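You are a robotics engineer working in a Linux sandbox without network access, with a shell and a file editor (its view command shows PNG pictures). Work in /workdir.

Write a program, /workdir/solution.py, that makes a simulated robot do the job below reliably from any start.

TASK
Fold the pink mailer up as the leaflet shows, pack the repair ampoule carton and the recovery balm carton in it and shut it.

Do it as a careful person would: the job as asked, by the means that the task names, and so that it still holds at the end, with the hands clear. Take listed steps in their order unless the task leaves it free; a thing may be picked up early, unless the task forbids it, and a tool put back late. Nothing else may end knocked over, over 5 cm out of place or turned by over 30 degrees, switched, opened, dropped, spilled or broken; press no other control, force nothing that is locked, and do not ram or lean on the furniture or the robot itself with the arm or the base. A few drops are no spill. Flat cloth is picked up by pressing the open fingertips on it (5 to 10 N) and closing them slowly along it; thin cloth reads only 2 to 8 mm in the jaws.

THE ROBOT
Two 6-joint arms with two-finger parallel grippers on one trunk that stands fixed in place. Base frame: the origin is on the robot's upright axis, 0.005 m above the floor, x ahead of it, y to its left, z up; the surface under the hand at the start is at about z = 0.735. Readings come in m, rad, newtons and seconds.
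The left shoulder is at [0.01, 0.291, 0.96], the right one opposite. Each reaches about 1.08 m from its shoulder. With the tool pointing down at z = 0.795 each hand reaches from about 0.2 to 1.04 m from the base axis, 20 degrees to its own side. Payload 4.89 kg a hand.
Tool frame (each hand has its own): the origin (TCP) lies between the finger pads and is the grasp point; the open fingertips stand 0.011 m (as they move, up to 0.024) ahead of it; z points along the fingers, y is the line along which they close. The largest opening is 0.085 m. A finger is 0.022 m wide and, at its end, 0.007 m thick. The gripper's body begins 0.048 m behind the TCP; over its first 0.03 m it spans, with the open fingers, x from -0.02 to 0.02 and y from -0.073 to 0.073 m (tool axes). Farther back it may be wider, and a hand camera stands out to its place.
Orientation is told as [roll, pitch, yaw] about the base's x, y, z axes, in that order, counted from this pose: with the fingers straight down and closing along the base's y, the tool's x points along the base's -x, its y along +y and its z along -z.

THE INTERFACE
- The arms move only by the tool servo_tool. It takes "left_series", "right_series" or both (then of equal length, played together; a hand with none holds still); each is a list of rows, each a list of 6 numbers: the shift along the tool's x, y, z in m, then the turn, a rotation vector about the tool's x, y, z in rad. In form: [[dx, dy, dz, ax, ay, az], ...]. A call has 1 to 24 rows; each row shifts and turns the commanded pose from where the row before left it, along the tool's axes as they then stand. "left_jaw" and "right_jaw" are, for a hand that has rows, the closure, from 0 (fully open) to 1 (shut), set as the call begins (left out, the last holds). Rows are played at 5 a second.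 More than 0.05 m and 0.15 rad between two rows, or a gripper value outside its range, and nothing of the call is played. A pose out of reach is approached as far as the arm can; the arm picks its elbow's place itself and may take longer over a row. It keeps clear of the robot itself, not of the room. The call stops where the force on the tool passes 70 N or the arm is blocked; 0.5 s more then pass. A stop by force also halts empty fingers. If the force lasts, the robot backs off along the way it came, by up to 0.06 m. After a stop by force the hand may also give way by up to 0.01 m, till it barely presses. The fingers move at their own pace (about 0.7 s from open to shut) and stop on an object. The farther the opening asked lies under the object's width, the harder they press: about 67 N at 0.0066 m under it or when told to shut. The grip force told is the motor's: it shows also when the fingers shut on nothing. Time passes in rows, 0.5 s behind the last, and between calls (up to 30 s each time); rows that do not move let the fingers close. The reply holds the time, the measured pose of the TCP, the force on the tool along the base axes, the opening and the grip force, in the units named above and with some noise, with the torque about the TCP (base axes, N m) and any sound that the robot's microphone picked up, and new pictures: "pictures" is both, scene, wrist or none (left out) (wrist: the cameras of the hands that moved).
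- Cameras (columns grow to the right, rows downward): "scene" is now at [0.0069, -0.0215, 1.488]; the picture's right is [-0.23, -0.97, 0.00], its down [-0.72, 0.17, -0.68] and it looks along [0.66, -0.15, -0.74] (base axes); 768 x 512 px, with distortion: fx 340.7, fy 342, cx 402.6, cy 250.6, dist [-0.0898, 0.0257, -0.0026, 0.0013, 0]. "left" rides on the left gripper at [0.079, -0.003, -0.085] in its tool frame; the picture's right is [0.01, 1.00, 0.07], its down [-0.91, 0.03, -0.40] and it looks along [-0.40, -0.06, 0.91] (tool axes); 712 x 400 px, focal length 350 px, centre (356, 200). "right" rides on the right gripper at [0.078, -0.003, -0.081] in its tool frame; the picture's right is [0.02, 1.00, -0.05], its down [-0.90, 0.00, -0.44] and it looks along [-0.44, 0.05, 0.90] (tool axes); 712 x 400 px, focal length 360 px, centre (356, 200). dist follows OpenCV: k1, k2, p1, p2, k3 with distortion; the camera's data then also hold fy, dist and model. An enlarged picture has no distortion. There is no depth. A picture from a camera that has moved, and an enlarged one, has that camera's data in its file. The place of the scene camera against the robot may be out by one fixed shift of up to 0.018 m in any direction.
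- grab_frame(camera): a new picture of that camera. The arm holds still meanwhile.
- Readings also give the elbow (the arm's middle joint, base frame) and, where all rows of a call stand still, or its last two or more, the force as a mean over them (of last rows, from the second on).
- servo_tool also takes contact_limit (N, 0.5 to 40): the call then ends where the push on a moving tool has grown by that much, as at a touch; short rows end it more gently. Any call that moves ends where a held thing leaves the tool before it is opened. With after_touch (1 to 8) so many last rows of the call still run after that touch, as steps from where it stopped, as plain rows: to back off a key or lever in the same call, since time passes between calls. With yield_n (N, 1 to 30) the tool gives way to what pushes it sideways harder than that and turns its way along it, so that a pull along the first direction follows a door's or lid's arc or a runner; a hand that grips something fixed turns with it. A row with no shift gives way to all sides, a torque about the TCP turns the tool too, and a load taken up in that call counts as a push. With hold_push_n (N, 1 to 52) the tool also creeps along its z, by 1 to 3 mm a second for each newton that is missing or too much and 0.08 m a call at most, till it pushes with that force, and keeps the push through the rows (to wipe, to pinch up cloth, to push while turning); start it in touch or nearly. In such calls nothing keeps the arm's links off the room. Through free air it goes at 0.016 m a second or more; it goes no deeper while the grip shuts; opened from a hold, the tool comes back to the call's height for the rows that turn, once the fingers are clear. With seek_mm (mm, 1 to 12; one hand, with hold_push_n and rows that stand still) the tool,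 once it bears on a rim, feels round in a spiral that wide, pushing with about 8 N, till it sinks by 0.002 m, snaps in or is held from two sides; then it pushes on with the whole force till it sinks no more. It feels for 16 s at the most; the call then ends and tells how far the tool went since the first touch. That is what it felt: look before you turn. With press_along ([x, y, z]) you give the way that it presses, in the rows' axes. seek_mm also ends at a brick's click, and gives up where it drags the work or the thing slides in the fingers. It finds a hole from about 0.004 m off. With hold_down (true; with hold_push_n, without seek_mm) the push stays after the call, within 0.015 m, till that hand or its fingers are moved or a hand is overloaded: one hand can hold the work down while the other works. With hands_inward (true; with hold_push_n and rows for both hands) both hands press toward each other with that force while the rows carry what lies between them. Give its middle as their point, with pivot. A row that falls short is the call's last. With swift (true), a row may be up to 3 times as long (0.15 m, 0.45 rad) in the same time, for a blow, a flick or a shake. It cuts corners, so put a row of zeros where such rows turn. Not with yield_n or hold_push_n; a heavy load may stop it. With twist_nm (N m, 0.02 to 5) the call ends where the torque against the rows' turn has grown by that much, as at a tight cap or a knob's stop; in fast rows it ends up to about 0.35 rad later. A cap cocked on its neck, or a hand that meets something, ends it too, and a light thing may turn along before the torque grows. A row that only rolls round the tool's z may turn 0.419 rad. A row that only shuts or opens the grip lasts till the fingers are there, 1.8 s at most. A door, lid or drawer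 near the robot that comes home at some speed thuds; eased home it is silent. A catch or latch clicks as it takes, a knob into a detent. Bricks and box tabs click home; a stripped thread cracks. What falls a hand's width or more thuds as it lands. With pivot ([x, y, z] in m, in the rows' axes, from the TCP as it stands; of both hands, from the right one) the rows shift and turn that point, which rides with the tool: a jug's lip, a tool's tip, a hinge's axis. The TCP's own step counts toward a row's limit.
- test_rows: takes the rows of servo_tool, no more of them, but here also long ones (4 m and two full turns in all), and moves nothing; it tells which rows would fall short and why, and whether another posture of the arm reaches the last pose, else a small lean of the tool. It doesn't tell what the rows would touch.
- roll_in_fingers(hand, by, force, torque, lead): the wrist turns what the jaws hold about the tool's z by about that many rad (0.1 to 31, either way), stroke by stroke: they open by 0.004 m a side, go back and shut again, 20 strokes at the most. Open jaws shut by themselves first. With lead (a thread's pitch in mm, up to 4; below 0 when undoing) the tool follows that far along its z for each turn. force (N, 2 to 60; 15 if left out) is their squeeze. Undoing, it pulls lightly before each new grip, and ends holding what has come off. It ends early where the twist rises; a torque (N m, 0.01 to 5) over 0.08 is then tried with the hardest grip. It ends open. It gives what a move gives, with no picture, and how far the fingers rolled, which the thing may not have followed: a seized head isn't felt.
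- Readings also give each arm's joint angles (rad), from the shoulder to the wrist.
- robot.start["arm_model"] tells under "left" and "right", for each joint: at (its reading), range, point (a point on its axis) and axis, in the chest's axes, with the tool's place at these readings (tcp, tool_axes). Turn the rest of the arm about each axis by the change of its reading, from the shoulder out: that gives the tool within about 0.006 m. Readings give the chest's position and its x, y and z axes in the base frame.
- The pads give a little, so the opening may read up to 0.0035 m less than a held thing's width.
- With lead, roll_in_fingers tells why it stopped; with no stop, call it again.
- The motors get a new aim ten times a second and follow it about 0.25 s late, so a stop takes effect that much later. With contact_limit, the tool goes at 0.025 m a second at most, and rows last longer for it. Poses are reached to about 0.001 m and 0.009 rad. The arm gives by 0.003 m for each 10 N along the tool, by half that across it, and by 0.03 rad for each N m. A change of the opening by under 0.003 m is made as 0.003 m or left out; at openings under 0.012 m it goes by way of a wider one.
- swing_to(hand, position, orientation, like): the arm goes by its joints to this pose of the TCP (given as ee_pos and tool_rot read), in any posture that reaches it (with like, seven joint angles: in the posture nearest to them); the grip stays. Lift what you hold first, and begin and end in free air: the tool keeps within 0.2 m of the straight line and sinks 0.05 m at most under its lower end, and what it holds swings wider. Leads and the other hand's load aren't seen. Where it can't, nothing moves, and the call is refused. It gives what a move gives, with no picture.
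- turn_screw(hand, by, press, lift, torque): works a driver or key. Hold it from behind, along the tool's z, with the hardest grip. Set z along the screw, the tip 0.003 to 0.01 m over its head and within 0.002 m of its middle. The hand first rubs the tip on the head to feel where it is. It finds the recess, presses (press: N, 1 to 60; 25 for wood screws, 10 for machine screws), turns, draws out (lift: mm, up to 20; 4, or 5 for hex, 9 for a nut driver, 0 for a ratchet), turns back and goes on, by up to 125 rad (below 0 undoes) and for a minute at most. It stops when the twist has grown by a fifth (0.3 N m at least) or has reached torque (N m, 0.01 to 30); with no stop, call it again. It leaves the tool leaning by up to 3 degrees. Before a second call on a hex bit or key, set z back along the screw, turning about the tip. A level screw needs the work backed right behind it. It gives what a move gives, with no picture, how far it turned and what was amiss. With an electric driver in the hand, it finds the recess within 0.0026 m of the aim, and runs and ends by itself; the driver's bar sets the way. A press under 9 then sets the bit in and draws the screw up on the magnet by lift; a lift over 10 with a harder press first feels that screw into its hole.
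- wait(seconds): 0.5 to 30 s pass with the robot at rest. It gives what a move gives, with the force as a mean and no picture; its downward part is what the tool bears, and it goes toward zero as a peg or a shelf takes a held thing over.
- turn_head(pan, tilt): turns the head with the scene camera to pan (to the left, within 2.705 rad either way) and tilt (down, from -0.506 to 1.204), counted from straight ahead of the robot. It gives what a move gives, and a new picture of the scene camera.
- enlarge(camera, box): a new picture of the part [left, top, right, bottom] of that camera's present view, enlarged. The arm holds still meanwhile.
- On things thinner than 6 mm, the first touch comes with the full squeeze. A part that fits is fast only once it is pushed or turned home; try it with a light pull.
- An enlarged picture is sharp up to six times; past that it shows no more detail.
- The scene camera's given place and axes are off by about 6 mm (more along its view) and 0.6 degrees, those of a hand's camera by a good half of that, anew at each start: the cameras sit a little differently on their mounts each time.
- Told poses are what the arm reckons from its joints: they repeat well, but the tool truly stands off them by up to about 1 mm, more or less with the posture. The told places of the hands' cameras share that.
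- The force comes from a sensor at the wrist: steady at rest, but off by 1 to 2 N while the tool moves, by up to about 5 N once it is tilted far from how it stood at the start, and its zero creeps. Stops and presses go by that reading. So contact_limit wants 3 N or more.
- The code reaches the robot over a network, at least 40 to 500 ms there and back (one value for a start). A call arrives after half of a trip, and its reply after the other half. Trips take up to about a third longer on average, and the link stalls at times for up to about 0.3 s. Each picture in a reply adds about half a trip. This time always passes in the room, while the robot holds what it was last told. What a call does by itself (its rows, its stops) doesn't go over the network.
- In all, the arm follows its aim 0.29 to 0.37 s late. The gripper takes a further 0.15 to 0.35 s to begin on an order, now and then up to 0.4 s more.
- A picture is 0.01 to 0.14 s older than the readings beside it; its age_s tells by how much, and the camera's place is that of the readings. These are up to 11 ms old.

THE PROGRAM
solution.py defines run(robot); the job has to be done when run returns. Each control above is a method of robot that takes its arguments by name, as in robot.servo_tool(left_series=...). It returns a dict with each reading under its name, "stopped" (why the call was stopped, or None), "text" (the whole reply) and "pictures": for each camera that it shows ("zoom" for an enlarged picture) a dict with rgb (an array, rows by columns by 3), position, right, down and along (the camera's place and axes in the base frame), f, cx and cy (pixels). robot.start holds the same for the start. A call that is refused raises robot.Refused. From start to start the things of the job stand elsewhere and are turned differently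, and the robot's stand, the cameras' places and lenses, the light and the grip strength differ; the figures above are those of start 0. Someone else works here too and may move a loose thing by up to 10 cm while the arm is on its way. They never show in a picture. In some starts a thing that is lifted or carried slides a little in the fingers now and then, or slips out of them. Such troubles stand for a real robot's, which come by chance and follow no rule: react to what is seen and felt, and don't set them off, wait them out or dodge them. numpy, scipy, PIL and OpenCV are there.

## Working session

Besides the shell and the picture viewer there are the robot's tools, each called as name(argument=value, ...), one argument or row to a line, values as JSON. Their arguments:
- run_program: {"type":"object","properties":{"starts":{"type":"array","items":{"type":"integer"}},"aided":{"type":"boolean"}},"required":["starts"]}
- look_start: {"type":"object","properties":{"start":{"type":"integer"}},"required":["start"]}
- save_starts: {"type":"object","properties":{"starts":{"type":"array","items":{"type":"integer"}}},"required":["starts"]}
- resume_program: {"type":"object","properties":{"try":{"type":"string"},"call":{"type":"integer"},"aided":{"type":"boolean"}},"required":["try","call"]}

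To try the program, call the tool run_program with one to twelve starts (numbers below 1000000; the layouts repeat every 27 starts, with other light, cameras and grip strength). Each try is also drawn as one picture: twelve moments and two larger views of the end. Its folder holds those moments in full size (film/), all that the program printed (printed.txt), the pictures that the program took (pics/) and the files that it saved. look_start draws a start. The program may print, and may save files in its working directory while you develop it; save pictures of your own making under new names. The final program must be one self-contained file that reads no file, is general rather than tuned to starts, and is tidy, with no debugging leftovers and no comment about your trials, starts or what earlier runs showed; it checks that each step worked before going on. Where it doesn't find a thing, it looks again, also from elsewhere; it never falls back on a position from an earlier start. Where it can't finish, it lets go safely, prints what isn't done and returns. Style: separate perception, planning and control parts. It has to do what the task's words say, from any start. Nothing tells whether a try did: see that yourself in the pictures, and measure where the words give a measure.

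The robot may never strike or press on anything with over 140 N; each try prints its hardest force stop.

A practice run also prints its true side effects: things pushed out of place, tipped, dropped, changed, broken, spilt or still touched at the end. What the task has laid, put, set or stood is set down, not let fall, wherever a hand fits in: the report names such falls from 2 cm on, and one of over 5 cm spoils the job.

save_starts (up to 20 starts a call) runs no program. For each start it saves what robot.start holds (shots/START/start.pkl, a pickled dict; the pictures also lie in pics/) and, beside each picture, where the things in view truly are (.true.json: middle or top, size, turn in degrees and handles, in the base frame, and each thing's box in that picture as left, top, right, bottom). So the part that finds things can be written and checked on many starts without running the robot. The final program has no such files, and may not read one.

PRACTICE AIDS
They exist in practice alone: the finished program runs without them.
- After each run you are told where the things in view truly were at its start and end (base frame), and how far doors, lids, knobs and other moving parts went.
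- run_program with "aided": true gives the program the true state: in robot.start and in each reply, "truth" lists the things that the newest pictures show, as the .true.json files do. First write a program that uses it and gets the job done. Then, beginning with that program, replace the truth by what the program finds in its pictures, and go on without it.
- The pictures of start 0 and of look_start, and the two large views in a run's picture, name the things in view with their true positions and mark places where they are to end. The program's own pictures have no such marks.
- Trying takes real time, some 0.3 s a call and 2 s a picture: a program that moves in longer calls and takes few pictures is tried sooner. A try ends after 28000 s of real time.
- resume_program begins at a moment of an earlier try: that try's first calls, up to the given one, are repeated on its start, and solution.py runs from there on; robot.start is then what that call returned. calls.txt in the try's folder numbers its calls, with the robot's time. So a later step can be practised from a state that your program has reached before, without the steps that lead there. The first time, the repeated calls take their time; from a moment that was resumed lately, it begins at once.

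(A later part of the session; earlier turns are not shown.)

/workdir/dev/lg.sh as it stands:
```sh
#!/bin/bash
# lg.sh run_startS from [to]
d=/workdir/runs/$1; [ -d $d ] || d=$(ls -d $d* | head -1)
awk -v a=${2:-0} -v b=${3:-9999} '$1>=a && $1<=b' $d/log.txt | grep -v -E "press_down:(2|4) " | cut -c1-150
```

run_program(
  starts=[4,5,6,7,8,9,10],
  aided=true,
)

```text
start 4: the program ran to its end; ended at 649 s after 286 calls; force stops 0; side effects: none; picture: runs/060_start4/film.png
truly, at the start (base frame, m): pink mailer middle [0.746, 0.05, 0.739], turned -59.0 degrees; repair ampoule carton middle [0.75, 0.353, 0.747], turned -88.0 degrees; pink mailer inside top [0.75, 0.052, 0.741], turned -59.0 degrees; recovery balm carton middle [0.768, -0.346, 0.747], turned -55.0 degrees; pink mailer left inner wall middle [0.648, 0.215, 0.739], turned to 0.0 degrees (shut 90.0, open 0.0); pink mailer left wall top middle [0.666, 0.185, 0.739], turned to 0.0 degrees (shut 90.0, open 0.0); pink mailer left outer wall middle [0.684, 0.155, 0.739], turned to -0.0 degrees (shut 90.0, open 0.0); pink mailer left back ear middle [0.762, 0.189, 0.739], turned to 0.0 degrees (shut 90.0, open 0.0); pink mailer left lid wing middle [0.84, 0.225, 0.739], turned to 0.0 degrees (shut 90.0, open 0.0); pink mailer left front ear middle [0.617, 0.103, 0.739], turned to -0.0 degrees (shut 90.0, open 0.0); pink mailer right front ear middle [0.731, -0.089, 0.739], turned to -0.0 degrees (shut 90.0, open 0.0); pink mailer front wall middle [0.673, 0.006, 0.739], turned to 0.0 degrees (shut 90.0, open 0.0); pink mailer back wall middle [0.82, 0.094, 0.739], turned to -0.0 degrees (shut 90.0, open 0.0); pink mailer lid middle [0.892, 0.137, 0.739], turned to -0.0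 degrees (shut 90.0, open 0.0); pink mailer right outer wall middle [0.809, -0.055, 0.739], turned to -0.0 degrees (shut 90.0, open 0.0); pink mailer right wall top middle [0.827, -0.085, 0.739], turned to 0.0 degrees (shut 90.0, open 0.0)
truly, at the end (base frame, m): pink mailer middle [0.685, -0.002, 0.739], turned -91.0 degrees; pink mailer right wall top middle [0.685, -0.09, 0.802], turned to 91.9 degrees (shut 90.0, open 0.0); pink mailer left wall top middle [0.686, 0.086, 0.802], turned to 91.9 degrees (shut 90.0, open 0.0); pink mailer right front ear middle [0.654, -0.089, 0.77], turned to 89.5 degrees (shut 90.0, open 0.0); pink mailer left front ear middle [0.656, 0.086, 0.77], turned to 89.5 degrees (shut 90.0, open 0.0); pink mailer right outer wall middle [0.685, -0.093, 0.771], turned to 89.6 degrees (shut 90.0, open 0.0); pink mailer left outer wall middle [0.686, 0.089, 0.771], turned to 89.6 degrees (shut 90.0, open 0.0); pink mailer right inner wall middle [0.685, -0.086, 0.771], turned to 87.4 degrees (shut 90.0, open 0.0); pink mailer left inner wall middle [0.686, 0.082, 0.771], turned to 87.4 degrees (shut 90.0, open 0.0); pink mailer right lid wing middle [0.686, -0.079, 0.777], turned to 96.7 degrees (shut 90.0, open 0.0); pink mailer left lid wing middle [0.687, 0.075, 0.777], turned to 95.6 degrees (shut 90.0, open 0.0); pink mailer lid middle [0.686, -0.002, 0.8], turned to 91.4 degrees (shut 90.0, open 0.0); pink mailer front wall middle [0.631, -0.002, 0.771], turned to 89.3 degrees (shut 90.0, open 0.0); pink mailer tuck flap middle [0.634, -0.002, 0.77], turned to 88.1 degrees (shut 90.0, open 0.0); pink mailer back wall middle [0.739, -0.003, 0.771], turned to 91.1 degrees (shut 90.0, open 0.0); blue plug middle [0.88, -0.487, 0.745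], turned 88.0 degrees
truly, parts that move: pink mailer left inner wall turns from 90 (shut) to 0 (open) degrees: 0 at the start, 0 to 109.4 on the way, 87.4 at the end; pink mailer left wall top turns from 90 (shut) to 0 (open) degrees: 0 at the start, 0 to 98.5 on the way, 91.9 at the end; pink mailer left outer wall turns from 90 (shut) to 0 (open) degrees: -0 at the start, -0.1 to 92.5 on the way, 89.6 at the end; pink mailer left back ear turns from 90 (shut) to 0 (open) degrees: 0 at the start, 0 to 138.8 on the way, 89.5 at the end; pink mailer left lid wing turns from 90 (shut) to 0 (open) degrees: 0 at the start, -0.3 to 169.2 on the way, 95.6 at the end; pink mailer left front ear turns from 90 (shut) to 0 (open) degrees: -0 at the start, -0 to 144.2 on the way, 89.5 at the end; pink mailer right front ear turns from 90 (shut) to 0 (open) degrees: -0 at the start, -0 to 142.9 on the way, 89.5 at the end; pink mailer front wall turns from 90 (shut) to 0 (open) degrees: 0 at the start, -3.4 to 91.1 on the way, 89.3 at the end
The mailer is folded, packed and shut.

start 5: the program ran to its end; ended at 598 s after 266 calls; force stops 0; side effects: none; picture: runs/060_start5/film.png
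truly, at the start (base frame, m): pink mailer middle [0.737, -0.131, 0.745], turned -77.0 degrees; repair ampoule carton middle [0.821, 0.168, 0.753], turned -122.0 degrees; pink mailer inside top [0.741, -0.13, 0.747], turned -77.0 degrees; recovery balm carton middle [0.684, -0.45, 0.753], turned -130.0 degrees; pink mailer right front ear middle [0.68, -0.258, 0.745], turned to -0.0 degrees (shut 90.0, open 0.0); pink mailer left inner wall middle [0.696, 0.056, 0.745], turned to 0.0 degrees (shut 90.0, open 0.0); pink mailer left front ear middle [0.631, -0.041, 0.745], turned to -0.0 degrees (shut 90.0, open 0.0); pink mailer right inner wall middle [0.779, -0.318, 0.745], turned to 0.0 degrees (shut 90.0, open 0.0); pink mailer left wall top middle [0.703, 0.023, 0.745], turned to 0.0 degrees (shut 90.0, open 0.0); pink mailer right wall top middle [0.772, -0.285, 0.745], turned to 0.0 degrees (shut 90.0, open 0.0); pink mailer left outer wall middle [0.711, -0.011, 0.745], turned to -0.0 degrees (shut 90.0, open 0.0); pink mailer right outer wall middle [0.764, -0.251, 0.745], turned to -0.0 degrees (shut 90.0, open 0.0); blue plug middle [0.776, -0.643, 0.75], turned 70.0 degrees; pink mailer front wall middle [0.654, -0.15, 0.745], turned to 0.0 degrees (shut 90.0, open 0.0); blue plug middle [0.77, -0.669, 0.75], turned 69.0 degrees; yellow plug middle [0.804, -0.633, 0.75], turned 71.0 degrees
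truly, at the end (base frame, m): pink mailer middle [0.708, -0.108, 0.745], turned -87.0 degrees; pink mailer right wall top middle [0.713, -0.195, 0.809], turned to 88.4 degrees (shut 90.0, open 0.0); pink mailer left wall top middle [0.703, -0.02, 0.808], turned to 90.0 degrees (shut 90.0, open 0.0); pink mailer left front ear middle [0.673, -0.022, 0.776], turned to 89.5 degrees (shut 90.0, open 0.0); pink mailer right outer wall middle [0.713, -0.199, 0.777], turned to 89.6 degrees (shut 90.0, open 0.0); pink mailer left outer wall middle [0.703, -0.017, 0.777], turned to 89.6 degrees (shut 90.0, open 0.0); pink mailer right inner wall middle [0.713, -0.192, 0.778], turned to 90.9 degrees (shut 90.0, open 0.0); pink mailer left inner wall middle [0.703, -0.024, 0.777], turned to 89.3 degrees (shut 90.0, open 0.0); pink mailer right lid wing middle [0.714, -0.185, 0.783], turned to 94.4 degrees (shut 90.0, open 0.0); pink mailer left lid wing middle [0.705, -0.031, 0.783], turned to 96.6 degrees (shut 90.0, open 0.0); blue plug middle [0.776, -0.643, 0.75], turned 70.0 degrees; yellow plug middle [0.804, -0.633, 0.75], turned 71.0 degrees; red plug middle [0.832, -0.623, 0.75], turned -88.0 degrees; blue plug middle [0.77, -0.669, 0.75], turned 69.0 degrees; green plug middle [0.86, -0.613, 0.75], turned -98.0 degrees; pink mailer lid middle [0.709, -0.108, 0.806], turned to 91.4 degrees (shut 90.0, open 0.0)
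truly, parts that move: pink mailer right front ear turns from 90 (shut) to 0 (open) degrees: -0 at the start, -0 to 145.7 on the way, 89.5 at the end; pink mailer left inner wall turns from 90 (shut) to 0 (open) degrees: 0 at the start, 0 to 109.6 on the way, 89.3 at the end; pink mailer left front ear turns from 90 (shut) to 0 (open) degrees: -0 at the start, -0 to 144.6 on the way, 89.5 at the end; pink mailer right inner wall turns from 90 (shut) to 0 (open) degrees: 0 at the start, 0 to 99.3 on the way, 90.9 at the end; pink mailer left wall top turns from 90 (shut) to 0 (open) degrees: 0 at the start, 0 to 98.3 on the way, 90 at the end; pink mailer right wall top turns from 90 (shut) to 0 (open) degrees: 0 at the start, 0 to 98.8 on the way, 88.4 at the end; pink mailer left outer wall turns from 90 (shut) to 0 (open) degrees: -0 at the start, -0 to 93.5 on the way, 89.6 at the end; pink mailer right outer wall turns from 90 (shut) to 0 (open) degrees: -0 at the start, -0.1 to 91.6 on the way, 89.6 at the end
The mailer is folded, packed and shut.

start 6: the program ran to its end; ended at 592 s after 275 calls; force stops 0; side effects: none; picture: runs/060_start6/film.png
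truly, at the start (base frame, m): pink mailer middle [0.687, -0.269, 0.733], turned -80.0 degrees; repair ampoule carton middle [0.77, 0.078, 0.742], turned -132.0 degrees; pink mailer inside top [0.691, -0.269, 0.735], turned -80.0 degrees; recovery balm carton middle [0.671, -0.535, 0.74], turned -112.0 degrees; pink mailer left inner wall middle [0.653, -0.081, 0.733], turned to 0.0 degrees (shut 90.0, open 0.0); pink mailer left wall top middle [0.659, -0.114, 0.733], turned to 0.0 degrees (shut 90.0, open 0.0); pink mailer left front ear middle [0.585, -0.175, 0.733], turned to -0.0 degrees (shut 90.0, open 0.0); pink mailer left outer wall middle [0.665, -0.149, 0.733], turned to -0.0 degrees (shut 90.0, open 0.0); pink mailer left back ear middle [0.75, -0.145, 0.733], turned to 0.0 degrees (shut 90.0, open 0.0); pink mailer right front ear middle [0.624, -0.394, 0.733], turned to -0.0 degrees (shut 90.0, open 0.0); pink mailer right inner wall middle [0.721, -0.458, 0.733], turned to 0.0 degrees (shut 90.0, open 0.0); pink mailer right wall top middle [0.715, -0.424, 0.733], turned to 0.0 degrees (shut 90.0, open 0.0); pink mailer front wall middle [0.603, -0.284, 0.733], turned to 0.0 degrees (shut 90.0, open 0.0); pink mailer right outer wall middle [0.708, -0.39, 0.733], turned to -0.0 degrees (shut 90.0, open 0.0); pink mailer left lid wing middle [0.836, -0.139, 0.733], turned to 0.0 degrees (shut 90.0, open 0.0); blue plug middle [0.691, -0.744, 0.738], turned 67.0 degrees
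truly, at the end (base frame, m): pink mailer middle [0.631, -0.199, 0.733], turned -95.0 degrees; repair ampoule carton middle [0.638, -0.163, 0.745], turned -95.0 degrees; pink mailer inside top [0.635, -0.199, 0.735], turned -95.0 degrees; recovery balm carton middle [0.632, -0.23, 0.743], turned -98.0 degrees; pink mailer left wall top middle [0.639, -0.111, 0.796], turned to 90.9 degrees (shut 90.0, open 0.0); pink mailer right wall top middle [0.623, -0.286, 0.796], turned to 93.6 degrees (shut 90.0, open 0.0); pink mailer right front ear middle [0.592, -0.283, 0.764], turned to 89.5 degrees (shut 90.0, open 0.0); pink mailer left front ear middle [0.608, -0.109, 0.764], turned to 89.5 degrees (shut 90.0, open 0.0); pink mailer right outer wall middle [0.623, -0.289, 0.765], turned to 89.6 degrees (shut 90.0, open 0.0); pink mailer left outer wall middle [0.639, -0.108, 0.765], turned to 89.6 degrees (shut 90.0, open 0.0); pink mailer left inner wall middle [0.639, -0.115, 0.765], turned to 88.4 degrees (shut 90.0, open 0.0); pink mailer right inner wall middle [0.623, -0.282, 0.765], turned to 85.7 degrees (shut 90.0, open 0.0); pink mailer left lid wing middle [0.639, -0.121, 0.771], turned to 93.1 degrees (shut 90.0, open 0.0); pink mailer right lid wing middle [0.625, -0.276, 0.771], turned to 94.3 degrees (shut 90.0, open 0.0); pink mailer right back ear middle [0.652, -0.289, 0.763], turned to 89.5 degrees (shut 90.0, open 0.0); pink mailer lid middle [0.631, -0.199, 0.794], turned to 91.4 degrees (shut 90.0, open 0.0)
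truly, parts that move: pink mailer left inner wall turns from 90 (shut) to 0 (open) degrees: 0 at the start, 0 to 109.4 on the way, 88.4 at the end; pink mailer left wall top turns from 90 (shut) to 0 (open) degrees: 0 at the start, 0 to 98.2 on the way, 90.9 at the end; pink mailer left front ear turns from 90 (shut) to 0 (open) degrees: -0 at the start, -0 to 143.1 on the way, 89.5 at the end; pink mailer left outer wall turns from 90 (shut) to 0 (open) degrees: -0 at the start, -0 to 91.7 on the way, 89.6 at the end; pink mailer left back ear turns from 90 (shut) to 0 (open) degrees: 0 at the start, 0 to 139.1 on the way, 89.5 at the end; pink mailer right front ear turns from 90 (shut) to 0 (open) degrees: -0 at the start, -0 to 146.1 on the way, 89.5 at the end; pink mailer right inner wall turns from 90 (shut) to 0 (open) degrees: 0 at the start, 0 to 109.5 on the way, 85.7 at the end; pink mailer right wall top turns from 90 (shut) to 0 (open) degrees: 0 at the start, 0 to 98.5 on the way, 93.6 at the end
The mailer is folded, packed and shut.

start 7: the program ran to its end; ended at 606 s after 254 calls; force stops 0; side effects: care box right front ear is still touched; care box right back ear is still touched; care box right inner is still touched; picture: runs/060_start7/film.png
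truly, at the start (base frame, m): pink mailer middle [0.713, -0.043, 0.735], turned -119.0 degrees; repair ampoule carton middle [0.824, 0.283, 0.743], turned -72.0 degrees; pink mailer inside top [0.716, -0.045, 0.736], turned -119.0 degrees; recovery balm carton middle [0.73, -0.323, 0.743], turned -127.0 degrees; pink mailer right lid wing middle [0.811, -0.216, 0.735], turned to 0.0 degrees (shut 90.0, open 0.0); pink mailer right back ear middle [0.732, -0.181, 0.735], turned to 0.0 degrees (shut 90.0, open 0.0); pink mailer right inner wall middle [0.619, -0.21, 0.735], turned to 0.0 degrees (shut 90.0, open 0.0); pink mailer right wall top middle [0.636, -0.181, 0.735], turned to 0.0 degrees (shut 90.0, open 0.0); pink mailer right outer wall middle [0.653, -0.15, 0.735], turned to -0.0 degrees (shut 90.0, open 0.0); blue plug middle [0.846, -0.531, 0.739], turned 80.0 degrees; yellow plug middle [0.872, -0.517, 0.739], turned 81.0 degrees; red plug middle [0.899, -0.503, 0.739], turned -82.0 degrees; pink mailer lid middle [0.86, -0.126, 0.735], turned to -0.0 degrees (shut 90.0, open 0.0); green plug middle [0.925, -0.489, 0.739], turned -90.0 degrees; blue plug middle [0.844, -0.557, 0.739], turned 80.0 degrees; pink mailer back wall middle [0.787, -0.085, 0.735], turned to -0.0 degrees (shut 90.0, open 0.0)
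truly, at the end (base frame, m): pink mailer middle [0.61, -0.205, 0.922], turned -98.0 degrees; repair ampoule carton middle [0.824, 0.283, 0.743], turned -72.0 degrees; pink mailer inside top [0.613, -0.206, 0.923], turned -98.0 degrees; recovery balm carton middle [0.73, -0.323, 0.743], turned -127.0 degrees; pink mailer right inner wall middle [0.593, -0.329, 0.917], turned to 92.2 degrees (shut 90.0, open 0.0); pink mailer right front ear middle [0.564, -0.292, 0.932], turned to 91.1 degrees (shut 90.0, open 0.0); pink mailer right back ear middle [0.63, -0.301, 0.933], turned to 92.1 degrees (shut 90.0, open 0.0); pink mailer right outer wall middle [0.593, -0.324, 0.9], turned to 13.2 degrees (shut 90.0, open 0.0); pink mailer right wall top middle [0.589, -0.356, 0.902], turned to 67.6 degrees (shut 90.0, open 0.0); pink mailer right lid wing middle [0.66, -0.341, 1.008], turned to -1.4 degrees (shut 90.0, open 0.0); pink mailer front wall middle [0.552, -0.205, 0.952], turned to 83.8 degrees (shut 90.0, open 0.0); pink mailer back wall middle [0.665, -0.221, 0.952], turned to 83.7 degrees (shut 90.0, open 0.0); pink mailer lid middle [0.673, -0.242, 1.033], turned to -0.9 degrees (shut 90.0, open 0.0); pink mailer left front ear middle [0.587, -0.121, 0.975], turned to 82.5 degrees (shut 90.0, open 0.0); pink mailer left back ear middle [0.654, -0.13, 0.975], turned to 80.5 degrees (shut 90.0, open 0.0); pink mailer left inner wall middle [0.621, -0.122, 1.007], turned to 64.6 degrees (shut 90.0, open 0.0)
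truly, parts that move: pink mailer right lid wing turns from 90 (shut) to 0 (open) degrees: 0 at the start, -2.1 to 0.7 on the way, -1.4 at the end; pink mailer right back ear turns from 90 (shut) to 0 (open) degrees: 0 at the start, 0 to 140.1 on the way, 92.1 at the end; pink mailer right inner wall turns from 90 (shut) to 0 (open) degrees: 0 at the start, 0 to 110.8 on the way, 92.2 at the end; pink mailer right wall top turns from 90 (shut) to 0 (open) degrees: 0 at the start, 0 to 86.9 on the way, 67.6 at the end; pink mailer right outer wall turns from 90 (shut) to 0 (open) degrees: -0 at the start, -0.4 to 93.4 on the way, 13.2 at the end; pink mailer lid turns from 90 (shut) to 0 (open) degrees: -0 at the start, -4.4 to 5.3 on the way, -0.9 at the end; pink mailer back wall turns from 90 (shut) to 0 (open) degrees: -0 at the start, -0.5 to 102 on the way, 83.7 at the end; pink mailer left wall top turns from 90 (shut) to 0 (open) degrees: 0 at the start, 0 to 98.1 on the way, 33.2 at the end
Trouble trying to raise the back wall: the blank does not stay at the table's edge
at call 55
Trouble trying to lock the right inner wall: the right outer crease stands at 50 degrees
at call 211
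Trouble trying to lock the right inner wall: the right outer crease stands at 48 degrees
at call 254

start 8: the program ran to its end; ended at 681 s after 272 calls; force stops 0; side effects: none; picture: runs/060_start8/film.png
truly, at the start (base frame, m): pink mailer middle [0.702, -0.077, 0.74], turned -111.0 degrees; repair ampoule carton middle [0.835, 0.184, 0.748], turned -113.0 degrees; pink mailer inside top [0.706, -0.078, 0.742], turned -111.0 degrees; recovery balm carton middle [0.66, -0.506, 0.748], turned -105.0 degrees; pink mailer right inner wall middle [0.632, -0.255, 0.74], turned to 0.0 degrees (shut 90.0, open 0.0); blue plug middle [0.705, -0.658, 0.745], turned 73.0 degrees; pink mailer right wall top middle [0.644, -0.223, 0.74], turned to 0.0 degrees (shut 90.0, open 0.0); yellow plug middle [0.733, -0.649, 0.745], turned 74.0 degrees; red plug middle [0.761, -0.639, 0.745], turned -95.0 degrees; blue plug middle [0.698, -0.683, 0.745], turned 71.0 degrees; green plug middle [0.789, -0.63, 0.745], turned -102.0 degrees; pink mailer right outer wall middle [0.657, -0.191, 0.74], turned to -0.0 degrees (shut 90.0, open 0.0); orange plug middle [0.818, -0.62, 0.745], turned 73.0 degrees; pink mailer right back ear middle [0.74, -0.211, 0.74], turned to 0.0 degrees (shut 90.0, open 0.0); pink mailer left front ear middle [0.664, 0.057, 0.74], turned to -0.0 degrees (shut 90.0, open 0.0); yellow plug middle [0.719, -0.705, 0.745], turned -83.0 degrees
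truly, at the end (base frame, m): pink mailer middle [0.651, -0.061, 0.74], turned -93.0 degrees; repair ampoule carton middle [0.66, -0.029, 0.751], turned -93.0 degrees; pink mailer inside top [0.655, -0.062, 0.742], turned -93.0 degrees; pink mailer left wall top middle [0.655, 0.026, 0.803], turned to 94.0 degrees (shut 90.0, open 0.0); pink mailer right wall top middle [0.647, -0.149, 0.803], turned to 90.5 degrees (shut 90.0, open 0.0); pink mailer left front ear middle [0.624, 0.028, 0.77], turned to 89.5 degrees (shut 90.0, open 0.0); pink mailer left outer wall middle [0.655, 0.029, 0.772], turned to 89.6 degrees (shut 90.0, open 0.0); pink mailer right front ear middle [0.616, -0.148, 0.77], turned to 89.5 degrees (shut 90.0, open 0.0); pink mailer right outer wall middle [0.646, -0.152, 0.772], turned to 89.6 degrees (shut 90.0, open 0.0); pink mailer left inner wall middle [0.655, 0.022, 0.772], turned to 85.3 degrees (shut 90.0, open 0.0); pink mailer left lid wing middle [0.656, 0.015, 0.778], turned to 96.6 degrees (shut 90.0, open 0.0); pink mailer right inner wall middle [0.647, -0.145, 0.772], turned to 88.8 degrees (shut 90.0, open 0.0); pink mailer right lid wing middle [0.648, -0.138, 0.778], turned to 96.6 degrees (shut 90.0, open 0.0); pink mailer right back ear middle [0.676, -0.15, 0.77], turned to 89.5 degrees (shut 90.0, open 0.0); pink mailer lid middle [0.651, -0.061, 0.801], turned to 91.4 degrees (shut 90.0, open 0.0); pink mailer front wall middle [0.596, -0.059, 0.771], turned to 89.3 degrees (shut 90.0, open 0.0)
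truly, parts that move: pink mailer right inner wall turns from 90 (shut) to 0 (open) degrees: 0 at the start, -0.1 to 109.9 on the way, 88.8 at the end; pink mailer right wall top turns from 90 (shut) to 0 (open) degrees: 0 at the start, 0 to 98.5 on the way, 90.5 at the end; pink mailer right outer wall turns from 90 (shut) to 0 (open) degrees: -0 at the start, -0.2 to 92.3 on the way, 89.6 at the end; pink mailer right back ear turns from 90 (shut) to 0 (open) degrees: 0 at the start, 0 to 139.2 on the way, 89.5 at the end; pink mailer left front ear turns from 90 (shut) to 0 (open) degrees: -0 at the start, -0 to 147.5 on the way, 89.5 at the end; pink mailer left outer wall turns from 90 (shut) to 0 (open) degrees: -0 at the start, -0 to 92.7 on the way, 89.6 at the end; pink mailer left wall top turns from 90 (shut) to 0 (open) degrees: 0 at the start, 0 to 98.3 on the way, 94 at the end; pink mailer left back ear turns from 90 (shut) to 0 (open) degrees: 0 at the start, 0 to 138.1 on the way, 89.5 at the end
The mailer is folded, packed and shut.

start 9: the program ran to its end; ended at 519 s after 234 calls; force stops 0; side effects: none; picture: runs/060_start9/film.png
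truly, at the start (base frame, m): pink mailer middle [0.78, -0.109, 0.746], turned -114.0 degrees; repair ampoule carton middle [0.922, 0.193, 0.755], turned -93.0 degrees; pink mailer inside top [0.784, -0.111, 0.748], turned -114.0 degrees; recovery balm carton middle [0.737, -0.469, 0.755], turned -88.0 degrees
truly, at the end (base frame, m): pink mailer middle [0.725, -0.036, 0.746], turned -97.0 degrees; repair ampoule carton middle [0.922, 0.193, 0.755], turned -93.0 degrees; pink mailer inside top [0.729, -0.036, 0.748], turned -97.0 degrees; recovery balm carton middle [0.737, -0.469, 0.755], turned -88.0 degrees; pink mailer left lid wing middle [0.794, 0.059, 0.862], turned to 0.0 degrees (shut 90.0, open 0.0); pink mailer left back ear middle [0.767, 0.047, 0.777], turned to 89.5 degrees (shut 90.0, open 0.0); pink mailer left outer wall middle [0.737, 0.055, 0.778], turned to 89.6 degrees (shut 90.0, open 0.0); pink mailer left wall top middle [0.736, 0.051, 0.809], turned to 89.7 degrees (shut 90.0, open 0.0); pink mailer left inner wall middle [0.736, 0.048, 0.778], turned to 89.7 degrees (shut 90.0, open 0.0); pink mailer right lid wing middle [0.768, -0.145, 0.862], turned to -1.5 degrees (shut 90.0, open 0.0); pink mailer right wall top middle [0.714, -0.123, 0.809], turned to 91.5 degrees (shut 90.0, open 0.0); pink mailer back wall middle [0.779, -0.043, 0.778], turned to 89.3 degrees (shut 90.0, open 0.0); pink mailer lid middle [0.781, -0.043, 0.862], turned to -1.3 degrees (shut 90.0, open 0.0); pink mailer right front ear middle [0.684, -0.119, 0.776], turned to 89.5 degrees (shut 90.0, open 0.0); pink mailer right outer wall middle [0.713, -0.126, 0.778], turned to 89.6 degrees (shut 90.0, open 0.0); pink mailer right inner wall middle [0.714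, -0.119, 0.778], turned to 87.9 degrees (shut 90.0, open 0.0)
truly, parts that move: pink mailer left wall top turns from 90 (shut) to 0 (open) degrees: 0 at the start, 0 to 98.5 on the way, 89.7 at the end; pink mailer right outer wall turns from 90 (shut) to 0 (open) degrees: -0 at the start, -0.1 to 91.5 on the way, 89.6 at the end; pink mailer left outer wall turns from 90 (shut) to 0 (open) degrees: -0 at the start, -0 to 92.1 on the way, 89.6 at the end; pink mailer left inner wall turns from 90 (shut) to 0 (open) degrees: 0 at the start, 0 to 108.8 on the way, 89.7 at the end; pink mailer right wall top turns from 90 (shut) to 0 (open) degrees: 0 at the start, 0 to 98.4 on the way, 91.5 at the end; pink mailer right front ear turns from 90 (shut) to 0 (open) degrees: -0 at the start, -0 to 139.9 on the way, 89.5 at the end; pink mailer left front ear turns from 90 (shut) to 0 (open) degrees: -0 at the start, -0 to 144.5 on the way, 89.5 at the end; pink mailer right back ear turns from 90 (shut) to 0 (open) degrees: 0 at the start, 0 to 138.8 on the way, 89.5 at the end
Trouble trying to pack the repair ampoule carton: the repair ampoule carton does not stay under the hand
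at call 188
Trouble trying to pack the repair ampoule carton: the repair ampoule carton does not stay under the hand
at call 211
Trouble trying to pack the repair ampoule carton: the repair ampoule carton does not stay under the hand
at call 234

start 10: the program ran to its end; ended at 298 s after 153 calls; force stops 0; side effects: none; picture: runs/060_start10/film.png
truly, at the start (base frame, m): pink mailer middle [0.757, -0.015, 0.736], turned -84.0 degrees; repair ampoule carton middle [0.885, 0.3, 0.745], turned -120.0 degrees; pink mailer inside top [0.761, -0.015, 0.738], turned -84.0 degrees; recovery balm carton middle [0.8, -0.387, 0.744], turned -98.0 degrees; pink mailer right front ear middle [0.685, -0.135, 0.736], turned to -0.0 degrees (shut 90.0, open 0.0); pink mailer right inner wall middle [0.778, -0.206, 0.736], turned to 0.0 degrees (shut 90.0, open 0.0); pink mailer right wall top middle [0.774, -0.172, 0.736], turned to 0.0 degrees (shut 90.0, open 0.0); pink mailer right outer wall middle [0.77, -0.137, 0.736], turned to -0.0 degrees (shut 90.0, open 0.0); pink mailer left inner wall middle [0.737, 0.175, 0.736], turned to 0.0 degrees (shut 90.0, open 0.0); pink mailer left front ear middle [0.662, 0.087, 0.736], turned to -0.0 degrees (shut 90.0, open 0.0); pink mailer left wall top middle [0.741, 0.141, 0.736], turned to 0.0 degrees (shut 90.0, open 0.0); pink mailer front wall middle [0.673, -0.024, 0.736], turned to 0.0 degrees (shut 90.0, open 0.0); pink mailer left outer wall middle [0.744, 0.107, 0.736], turned to -0.0 degrees (shut 90.0, open 0.0); pink mailer right back ear middle [0.853, -0.117, 0.736], turned to 0.0 degrees (shut 90.0, open 0.0); pink mailer left back ear middle [0.829, 0.104, 0.736], turned to 0.0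 degrees (shut 90.0, open 0.0); pink mailer back wall middle [0.842, -0.006, 0.736], turned to -0.0 degrees (shut 90.0, open 0.0)
truly, at the end (base frame, m): pink mailer middle [0.757, -0.015, 0.736], turned -84.0 degrees; repair ampoule carton middle [0.885, 0.3, 0.745], turned -120.0 degrees; pink mailer inside top [0.761, -0.014, 0.738], turned -84.0 degrees; recovery balm carton middle [0.8, -0.387, 0.744], turned -98.0 degrees; pink mailer left inner wall middle [0.737, 0.176, 0.736], turned to -0.0 degrees (shut 90.0, open 0.0); pink mailer right front ear middle [0.685, -0.134, 0.736], turned to 0.0 degrees (shut 90.0, open 0.0); pink mailer left wall top middle [0.74, 0.142, 0.736], turned to 0.1 degrees (shut 90.0, open 0.0); pink mailer right inner wall middle [0.777, -0.205, 0.736], turned to -0.0 degrees (shut 90.0, open 0.0); pink mailer right wall top middle [0.773, -0.171, 0.736], turned to 0.1 degrees (shut 90.0, open 0.0); pink mailer left outer wall middle [0.744, 0.107, 0.736], turned to -0.0 degrees (shut 90.0, open 0.0); pink mailer left front ear middle [0.662, 0.087, 0.736], turned to 0.0 degrees (shut 90.0, open 0.0); pink mailer right outer wall middle [0.77, -0.137, 0.736], turned to 0.0 degrees (shut 90.0, open 0.0); pink mailer left back ear middle [0.829, 0.105, 0.736], turned to 0.0 degrees (shut 90.0, open 0.0); pink mailer front wall middle [0.672, -0.024, 0.736], turned to 0.0 degrees (shut 90.0, open 0.0); pink mailer left lid wing middle [0.915, 0.105, 0.736], turned to 0.0 degrees (shut 90.0, open 0.0); pink mailer right back ear middle [0.852, -0.117, 0.736], turned to 0.0 degrees (shut 90.0, open 0.0)
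truly, parts that move: pink mailer right front ear turns from 90 (shut) to 0 (open) degrees: -0 at the start, -0 to -0 on the way, 0 at the end; pink mailer right inner wall turns from 90 (shut) to 0 (open) degrees: 0 at the start, 0 to 0 on the way, -0 at the end; pink mailer right wall top turns from 90 (shut) to 0 (open) degrees: 0 at the start, 0 to 0.1 on the way, 0.1 at the end; pink mailer right outer wall turns from 90 (shut) to 0 (open) degrees: -0 at the start, -0 to -0 on the way, 0 at the end; pink mailer left inner wall turns from 90 (shut) to 0 (open) degrees: 0 at the start, 0 to 0 on the way, -0 at the end; pink mailer left front ear turns from 90 (shut) to 0 (open) degrees: -0 at the start, -0 to -0 on the way, 0 at the end; pink mailer left wall top turns from 90 (shut) to 0 (open) degrees: 0 at the start, 0 to 0.1 on the way, 0.1 at the end; pink mailer front wall turns from 90 (shut) to 0 (open) degrees: 0 at the start, 0 to 0 on the way, 0 at the end
Trouble trying to raise the back wall: the blank does not stay at the table's edge
at call 56
Trouble trying to raise the back wall: the blank does not stay at the table's edge
at call 106
Trouble trying to raise the back wall: the blank does not stay at the table's edge
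at call 153
```

```bash
cd /workdir/dev; cp -r src old/src_060; ./lg.sh 060_start10 14 37; echo; ./lg.sh 060_start7 14 80 | cut -c1-90 | grep -v park
```

```text
16 lide_to_edge:9 l0,-1,1 w0 r0,-1,-1 w0  @1,0,0 y0.0 
19 press_down:14 l0,-4,8 w0 r0,-2,6 w0  @1,0,0 y0.0 
20 press_down:14 l0,-1,8 w0 r0,0,8 w0  @1,0,0 y0.0 
21 lide_to_edge:14 l4,2,7 w0 r3,4,6 w0  @1,0,0 y-0.0 
22 lide_to_edge:15 l0,-1,0 w0 r0,-1,-1 w0  @1,0,0 y-0.0 
23 park:6 l0,-1,0 w0 r0,0,0 w0  @11,55,0 y15.5 
24 LOOK   @1,0,0 y-0.0
25 lide_to_edge:9 l0,-1,1 w0 r0,-1,0 w0  @1,0,0 y-0.0 
28 press_down:14 l0,-3,9 w0 r0,-3,6 w0  @1,0,0 y-0.0 
29 press_down:14 l1,0,8 w0 r0,0,8 w0  @1,0,0 y-0.0 
30 press_down:14 l1,0,8 w0 r0,0,8 w0  @1,0,0 y-0.0 
31 press_down:14 l0,-4,10 w0 r0,0,8 w0  @1,0,0 y-0.0 
32 press_down:14 l-2,-3,9 w0 r0,0,7 w0  @1,0,0 y-0.0 
33 lide_to_edge:14 l4,2,7 w0 r3,4,6 w0  @1,0,0 y-0.0 
34 lide_to_edge:15 l0,-2,0 w0 r0,-1,-1 w0  @1,0,0 y-0.0 
35 park:6 l1,-1,0 w0 r0,-1,0 w0  @11,55,0 y15.5 
36 LOOK   @1,0,0 y-0.0
37 lide_to_edge:9 l1,-2,1 w0 r0,-1,-1 w0  @1,0,0 y-0.0 

16 lide_to_edge:9 l-1,0,0 w0 r0,0,1 w0  @0,-1,0 y0.1 
19 press_down:14 l0,2,7 w0 r0,1,9 w0  @0,-1,0 y0.1 
20 press_down:14 l-2,1,7 w0 r0,1,9 w0  @0,-1,0 y0.1 
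21 lide_to_edge:14 l-2,3,5 w0 r7,1,8 w0  @-8,-12,0 y4.7 
22 lide_to_edge:15 l-1,0,-1 w0 r0,0,0 w0  @-8,-12,0 y4.7 
24 LOOK   @0,-1,0 y0.0
25 lide_to_edge:9 l-1,1,-1 w0 r0,0,0 w0  @0,-1,0 y0.0 
28 press_down:14 l-2,0,5 w0 r1,-2,7 w0  @0,-1,0 y0.0 
29 press_down:14 l-2,0,7 w0 r1,-2,9 w0  @0,-1,0 y0.0 
30 press_down:14 l-1,0,7 w0 r0,0,8 w0  @0,-1,0 y0.0 
31 lide_to_edge:14 l0,5,8 w0 r6,0,8 w0  @-18,-28,0 y11.6 
32 lide_to_edge:15 l-2,0,-1 w0 r0,0,0 w0  @-18,-29,0 y11.7 
34 LOOK   @0,-1,0 y0.1
35 lide_to_edge:9 l-2,0,0 w0 r1,0,1 w0  @0,-1,0 y0.1 
38 press_down:14 l-1,2,6 w0 r0,1,6 w0  @0,-1,0 y0.1 
39 press_down:14 l-1,-2,8 w0 r3,-1,9 w0  @0,-1,0 y0.1 
40 press_down:14 l-1,2,8 w0 r1,-2,9 w0  @0,-1,0 y0.1 
41 press_down:14 l-1,-2,9 w0 r0,1,8 w0  @0,-1,0 y0.1 
42 press_down:14 l-1,2,8 w0 r0,1,9 w0  @0,-1,0 y0.1 
43 lide_to_edge:14 l-2,4,7 w0 r8,2,8 w0  @-6,-9,0 y3.8 
44 lide_to_edge:15 l-2,0,0 w0 r0,0,0 w0  @-7,-10,0 y3.7 
46 LOOK   @0,-1,0 y0.0
47 lide_to_edge:9 l-1,0,0 w0 r1,0,0 w0  @0,-1,0 y0.0 
50 press_down:14 l-2,2,5 w0 r0,1,6 w0  @0,-1,0 y0.0 
51 press_down:14 l-2,1,7 w0 r1,1,8 w0  @0,-1,0 y0.0 
52 lide_to_edge:14 l-3,5,8 w0 r5,0,7 w0  @-1,-4,0 y1.7 
53 lide_to_edge:15 l-1,1,0 w0 r1,0,0 w0  @-2,-5,0 y2.0 
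55 LOOK   @0,-1,0 y0.2
55 TROUBLE the blank does not stay at the table's edge
56 withdraw:9 l-1,0,0 w16 r0,0,0 w16  @0,-1,0 y0.2 
58 LOOK front:0 back:0  @0,-1,0 y0.2
61 lide_to_edge:9 l-1,1,0 w0 r1,0,1 w0  @0,-1,0 y0.2 
64 press_down:14 l-1,2,6 w0 r1,-1,9 w0  @0,-1,0 y0.2 
65 lide_to_edge:14 l-4,2,5 w0 r-6,-2,10 w0  @17,-6,0 y3.1 
66 lide_to_edge:15 l-1,1,-1 w0 r1,1,-1 w0  @18,-6,0 y3.2 
68 LOOK   @0,-1,0 y0.1
69 se_back_wall:7 l-4,0,-2 w0 r0,0,0 w0  @0,-1,0 y0.0 
70 se_back_wall:9 l-4,1,1 w0 r0,0,0 w0 FW=-3 @0,-6,23 y0.3 t19 
71 se_back_wall:10 r1,0,0 w0  @0,-6,23 y0.3 t19 
72 se_back_wall:11 l-4,1,-2 w0  @0,-5,17 y-0.1 t13 
73 se_back_wall:12 l-4,1,-2 w0  @-1,-6,17 y0.0 t13 
74 se_back_wall:13 l-5,1,-2 w0 FW=1 @-1,-5,5 y0.2 t4 
77 press_down:14 l-6,-4,19 w0  @-1,-5,0 y0.1 
78 press_down:14 l-6,-2,25 w0  @-1,-5,0 y0.1 
79 press_down:14 l-3,2,25 w0  @-1,-5,0 y0.1 
80 se_back_wall:16 l-3,1,26 w0 r-1,1,1 w0 BW=102 @-1,-2,0 y0.0 
```

```bash
cd /workdir/dev && ./lg.sh 060_start7 163 232 | cut -c1-130
```

```text
163 k_inner_wall:20 l1,1,0 w29 r1,1,10 w26 LIW=56 @-1,-2,0 y0.2 
164 k_inner_wall:20 l0,1,2 w26 r1,0,10 w26 LIW=63 @0,-2,0 y0.7 
165 k_inner_wall:20 l6,2,2 w23 r1,0,10 w26 LIW=74 LWT=90 @-1,-1,0 y0.5 
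166 k_inner_wall:20 l4,1,-1 w18 r1,1,10 w26 LIW=92 LWT=78 @-2,-2,2 y0.2 t1 
167 k_inner_wall:20 l5,1,1 w18 r0,0,10 w26  @-4,-2,3 y0.2 t2 
168 k_inner_wall:20 l4,1,2 w16 r0,0,9 w26 LIW=98 LWT=74 @-4,-1,4 y0.2 t3 
169 k_inner_wall:24 l2,0,3 w16 r-1,0,8 w26 RBE=87 @-5,-1,0 y0.2 
170 k_inner_wall:24 l2,-1,11 w15 r0,0,8 w26 LIW=101 @-5,-1,0 y0.2 
171 k_inner_wall:24 l0,-5,22 w15 r1,0,8 w26 LOW=90 LWT=72 @-5,-1,0 y0.2 
172 k_inner_wall:24 l-1,-10,36 w14 r1,0,8 w26  @-5,-1,0 y0.2 
173 k_inner_wall:24 l-2,-13,49 w14 r1,0,7 w26 LIW=104 @-5,-1,0 y0.2 
174 k_inner_wall:24 l-2,-11,53 w14 r1,0,8 w26  @-5,-1,0 y0.1 
175 k_inner_wall:24 l-2,-8,54 w14 r1,0,8 w26  @-5,-1,0 y0.1 
176 k_inner_wall:24 l-5,-8,54 w12 r1,0,8 w26 LIW=108 @-5,-1,0 y0.1 
177 k_inner_wall:25 l0,3,-4 w11 r3,0,7 w27 LIW=111 RFE=87 @-5,-3,5 y1.0 t4 
178 k_inner_wall:26 l-1,1,-1 w26 r1,0,8 w27  @-6,-3,5 y1.1 t3 
179 k_inner_wall:27 l-1,1,0 w26 r1,0,7 w26  @-6,-2,5 y1.2 t3 
180 k_inner_wall:32 r1,0,0 w26 L=-2 RBE=80 RFE=83 @-6,-2,0 y1.2 
181 park:6 l-2,1,0 w26 r0,0,0 w26  @-6,-2,0 y1.2 
182 LOOK back:79 lid:7 louter:90 ltop:50 linner:50  @0,1,0 y0.2
183 hold:8 l-4,1,-1 w30 FW=82 @0,1,0 y0.1 
184 hold:9 l-5,0,-1 w30  @0,1,0 y0.0 
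185 pinch:1 l-4,1,0 w3 BW=82 FW=89 ROW=38 @0,1,0 y-0.3 
186 k_inner_wall:14 r0,0,0 w0 RBE=83 RFE=87 ROW=62 @1,1,0 y-0.2 
187 k_inner_wall:16 r0,1,0 w48 ROW=72 @1,1,0 y-0.2 
188 k_inner_wall:17 r1,-1,3 w49 RBE=90 RIW=28 ROW=89 RWT=83 @1,1,0 y0.1 
189 k_inner_wall:17 r1,0,2 w49 RIW=58 @1,0,0 y0.0 
190 k_inner_wall:20 l-7,0,-2 w3 r3,0,2 w30 RIW=68 @0,0,0 y0.0 
191 k_inner_wall:20 r2,0,1 w26 RBE=92 RFE=90 RIW=74 RWT=86 @0,0,0 y0.0 !STOP row 6 (right hand): the held thing left the tool; the
192 k_inner_wall:20 l-10,-2,2 w3 r2,3,4 w26  @0,0,0 y-0.2 
193 k_inner_wall:20 l-9,0,2 w3 r2,3,2 w21 RBE=89 RIW=82 @1,0,0 y-0.2 
194 k_inner_wall:20 l-7,-2,2 w3 r3,3,-4 w18 LIW=108 RIW=94 RWT=77 @2,0,0 y0.0 
195 k_inner_wall:20 l-7,-2,5 w3 r2,1,-4 w17  @3,0,3 y-0.3 t2 
196 k_inner_wall:20 l-8,-1,6 w3 r2,2,-3 w15 RIW=102 RWT=72 @4,0,3 y-0.2 t2 
197 k_inner_wall:24 r4,1,2 w14  @4,0,1 y-0.2 t1 
198 k_inner_wall:24 r3,-3,9 w14  @4,0,0 y-0.3 
199 k_inner_wall:24 r9,-3,24 w11 RIW=109 RWT=69 @4,0,0 y-0.3 
200 k_inner_wall:24 r11,-5,31 w11  @4,0,0 y-0.3 
201 k_inner_wall:24 r11,-5,31 w11  @3,0,0 y-0.3 
202 k_inner_wall:24 r11,-4,31 w10  @3,0,0 y-0.3 
203 k_inner_wall:24 r10,-8,45 w10  @3,0,0 y-0.2 
204 k_inner_wall:24 r12,-10,56 w10  @3,0,0 y-0.2 
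205 k_inner_wall:25 l-9,-4,8 w3 r5,5,-9 w10  @5,-1,4 y-0.8 t3 
206 k_inner_wall:26 l-2,0,6 w3 r0,1,0 w27 RIW=100 @4,0,1 y-0.4 t1 
207 k_inner_wall:27 l-2,1,6 w3 r1,0,-1 w26 RBE=80 RFE=86 RIW=65 ROW=51 RWT=49 @4,0,1 y-0.2 t1 
208 let_go:3 l-5,0,-1 w30  @3,0,0 y-0.3 
209 park:6 l-1,0,-1 w30 FW=82 RFE=83 @3,0,0 y-0.4 
210 park:6 l-2,1,0 w30 r0,0,0 w26  @3,0,0 y0.2 
211 LOOK lid:3 router:50 rtop:50 rinner:50  @0,-1,0 y0.8
211 TROUBLE the right outer crease stands at 50 degrees
212 withdraw:9 l-2,1,0 w46 r0,0,0 w42  @0,-1,0 y0.8 
213 park:6 l-2,1,-1 w46 r1,0,0 w42  @0,-1,0 y0.8 
214 LOOK front:80 back:80  @0,-2,0 y0.7
215 hold:8 l-5,1,-2 w30  @0,-2,0 y0.1 
216 hold:9 l-5,1,-2 w30  @0,-2,0 y0.1 
217 pinch:1 l-3,2,-1 w3 FW=89 @0,1,0 y0.2 
218 k_inner_wall:14 r0,0,0 w0 RFE=86 @0,1,0 y0.3 
219 k_inner_wall:16 r0,0,0 w48  @0,1,0 y0.3 
220 k_inner_wall:17 r7,-5,18 w50 RIW=57 ROW=48 RWT=60 @0,0,0 y0.3 
221 k_inner_wall:17 r-2,-1,14 w55 RBE=110 RIW=72 ROW=61 RWT=44 @0,0,0 y0.2 
222 k_inner_wall:20 r2,0,8 w53 RBE=107 RIW=68 RWT=49 @0,0,0 y0.2 
223 k_inner_wall:20 r2,0,3 w52 RBE=97 RIW=54 ROW=54 RWT=62 @0,0,0 y0.3 !STOP row 6 (right hand): the held thing left the tool; the
224 k_inner_wall:20 l-6,1,-1 w3 r12,-3,22 w52 RIW=46 RWT=69 @0,0,0 y0.3 
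225 k_inner_wall:20 l-6,0,-1 w3 r8,-2,20 w52 RBE=93 @0,0,0 y0.4 
226 k_inner_wall:20 r4,1,9 w52 RBE=88 ROW=50 @-1,0,0 y0.4 
227 k_inner_wall:20 l-7,0,-1 w3 r3,2,4 w50 RBE=84 RIW=52 RWT=64 @-1,0,0 y0.4 
228 k_inner_wall:20 l-6,0,-1 w3 r3,2,4 w50  @-1,0,0 y0.4 
229 k_inner_wall:24 r5,-2,15 w50 RBE=81 @-1,0,0 y0.4 
230 k_inner_wall:24 l-6,1,-1 w3 r6,-5,25 w50 LIW=105 @-1,0,0 y0.4 
231 k_inner_wall:24 l-7,0,0 w3 r6,-2,6 w49  @-1,1,0 y0.3 !STOP row 4 (right hand): the held thing left the tool; the comma
232 k_inner_wall:24 l-6,0,-1 w3 r5,-2,8 w48 ROW=47 @-1,2,0 y0.3 !STOP row 9 (right hand): the held thing left the tool; the comma
```

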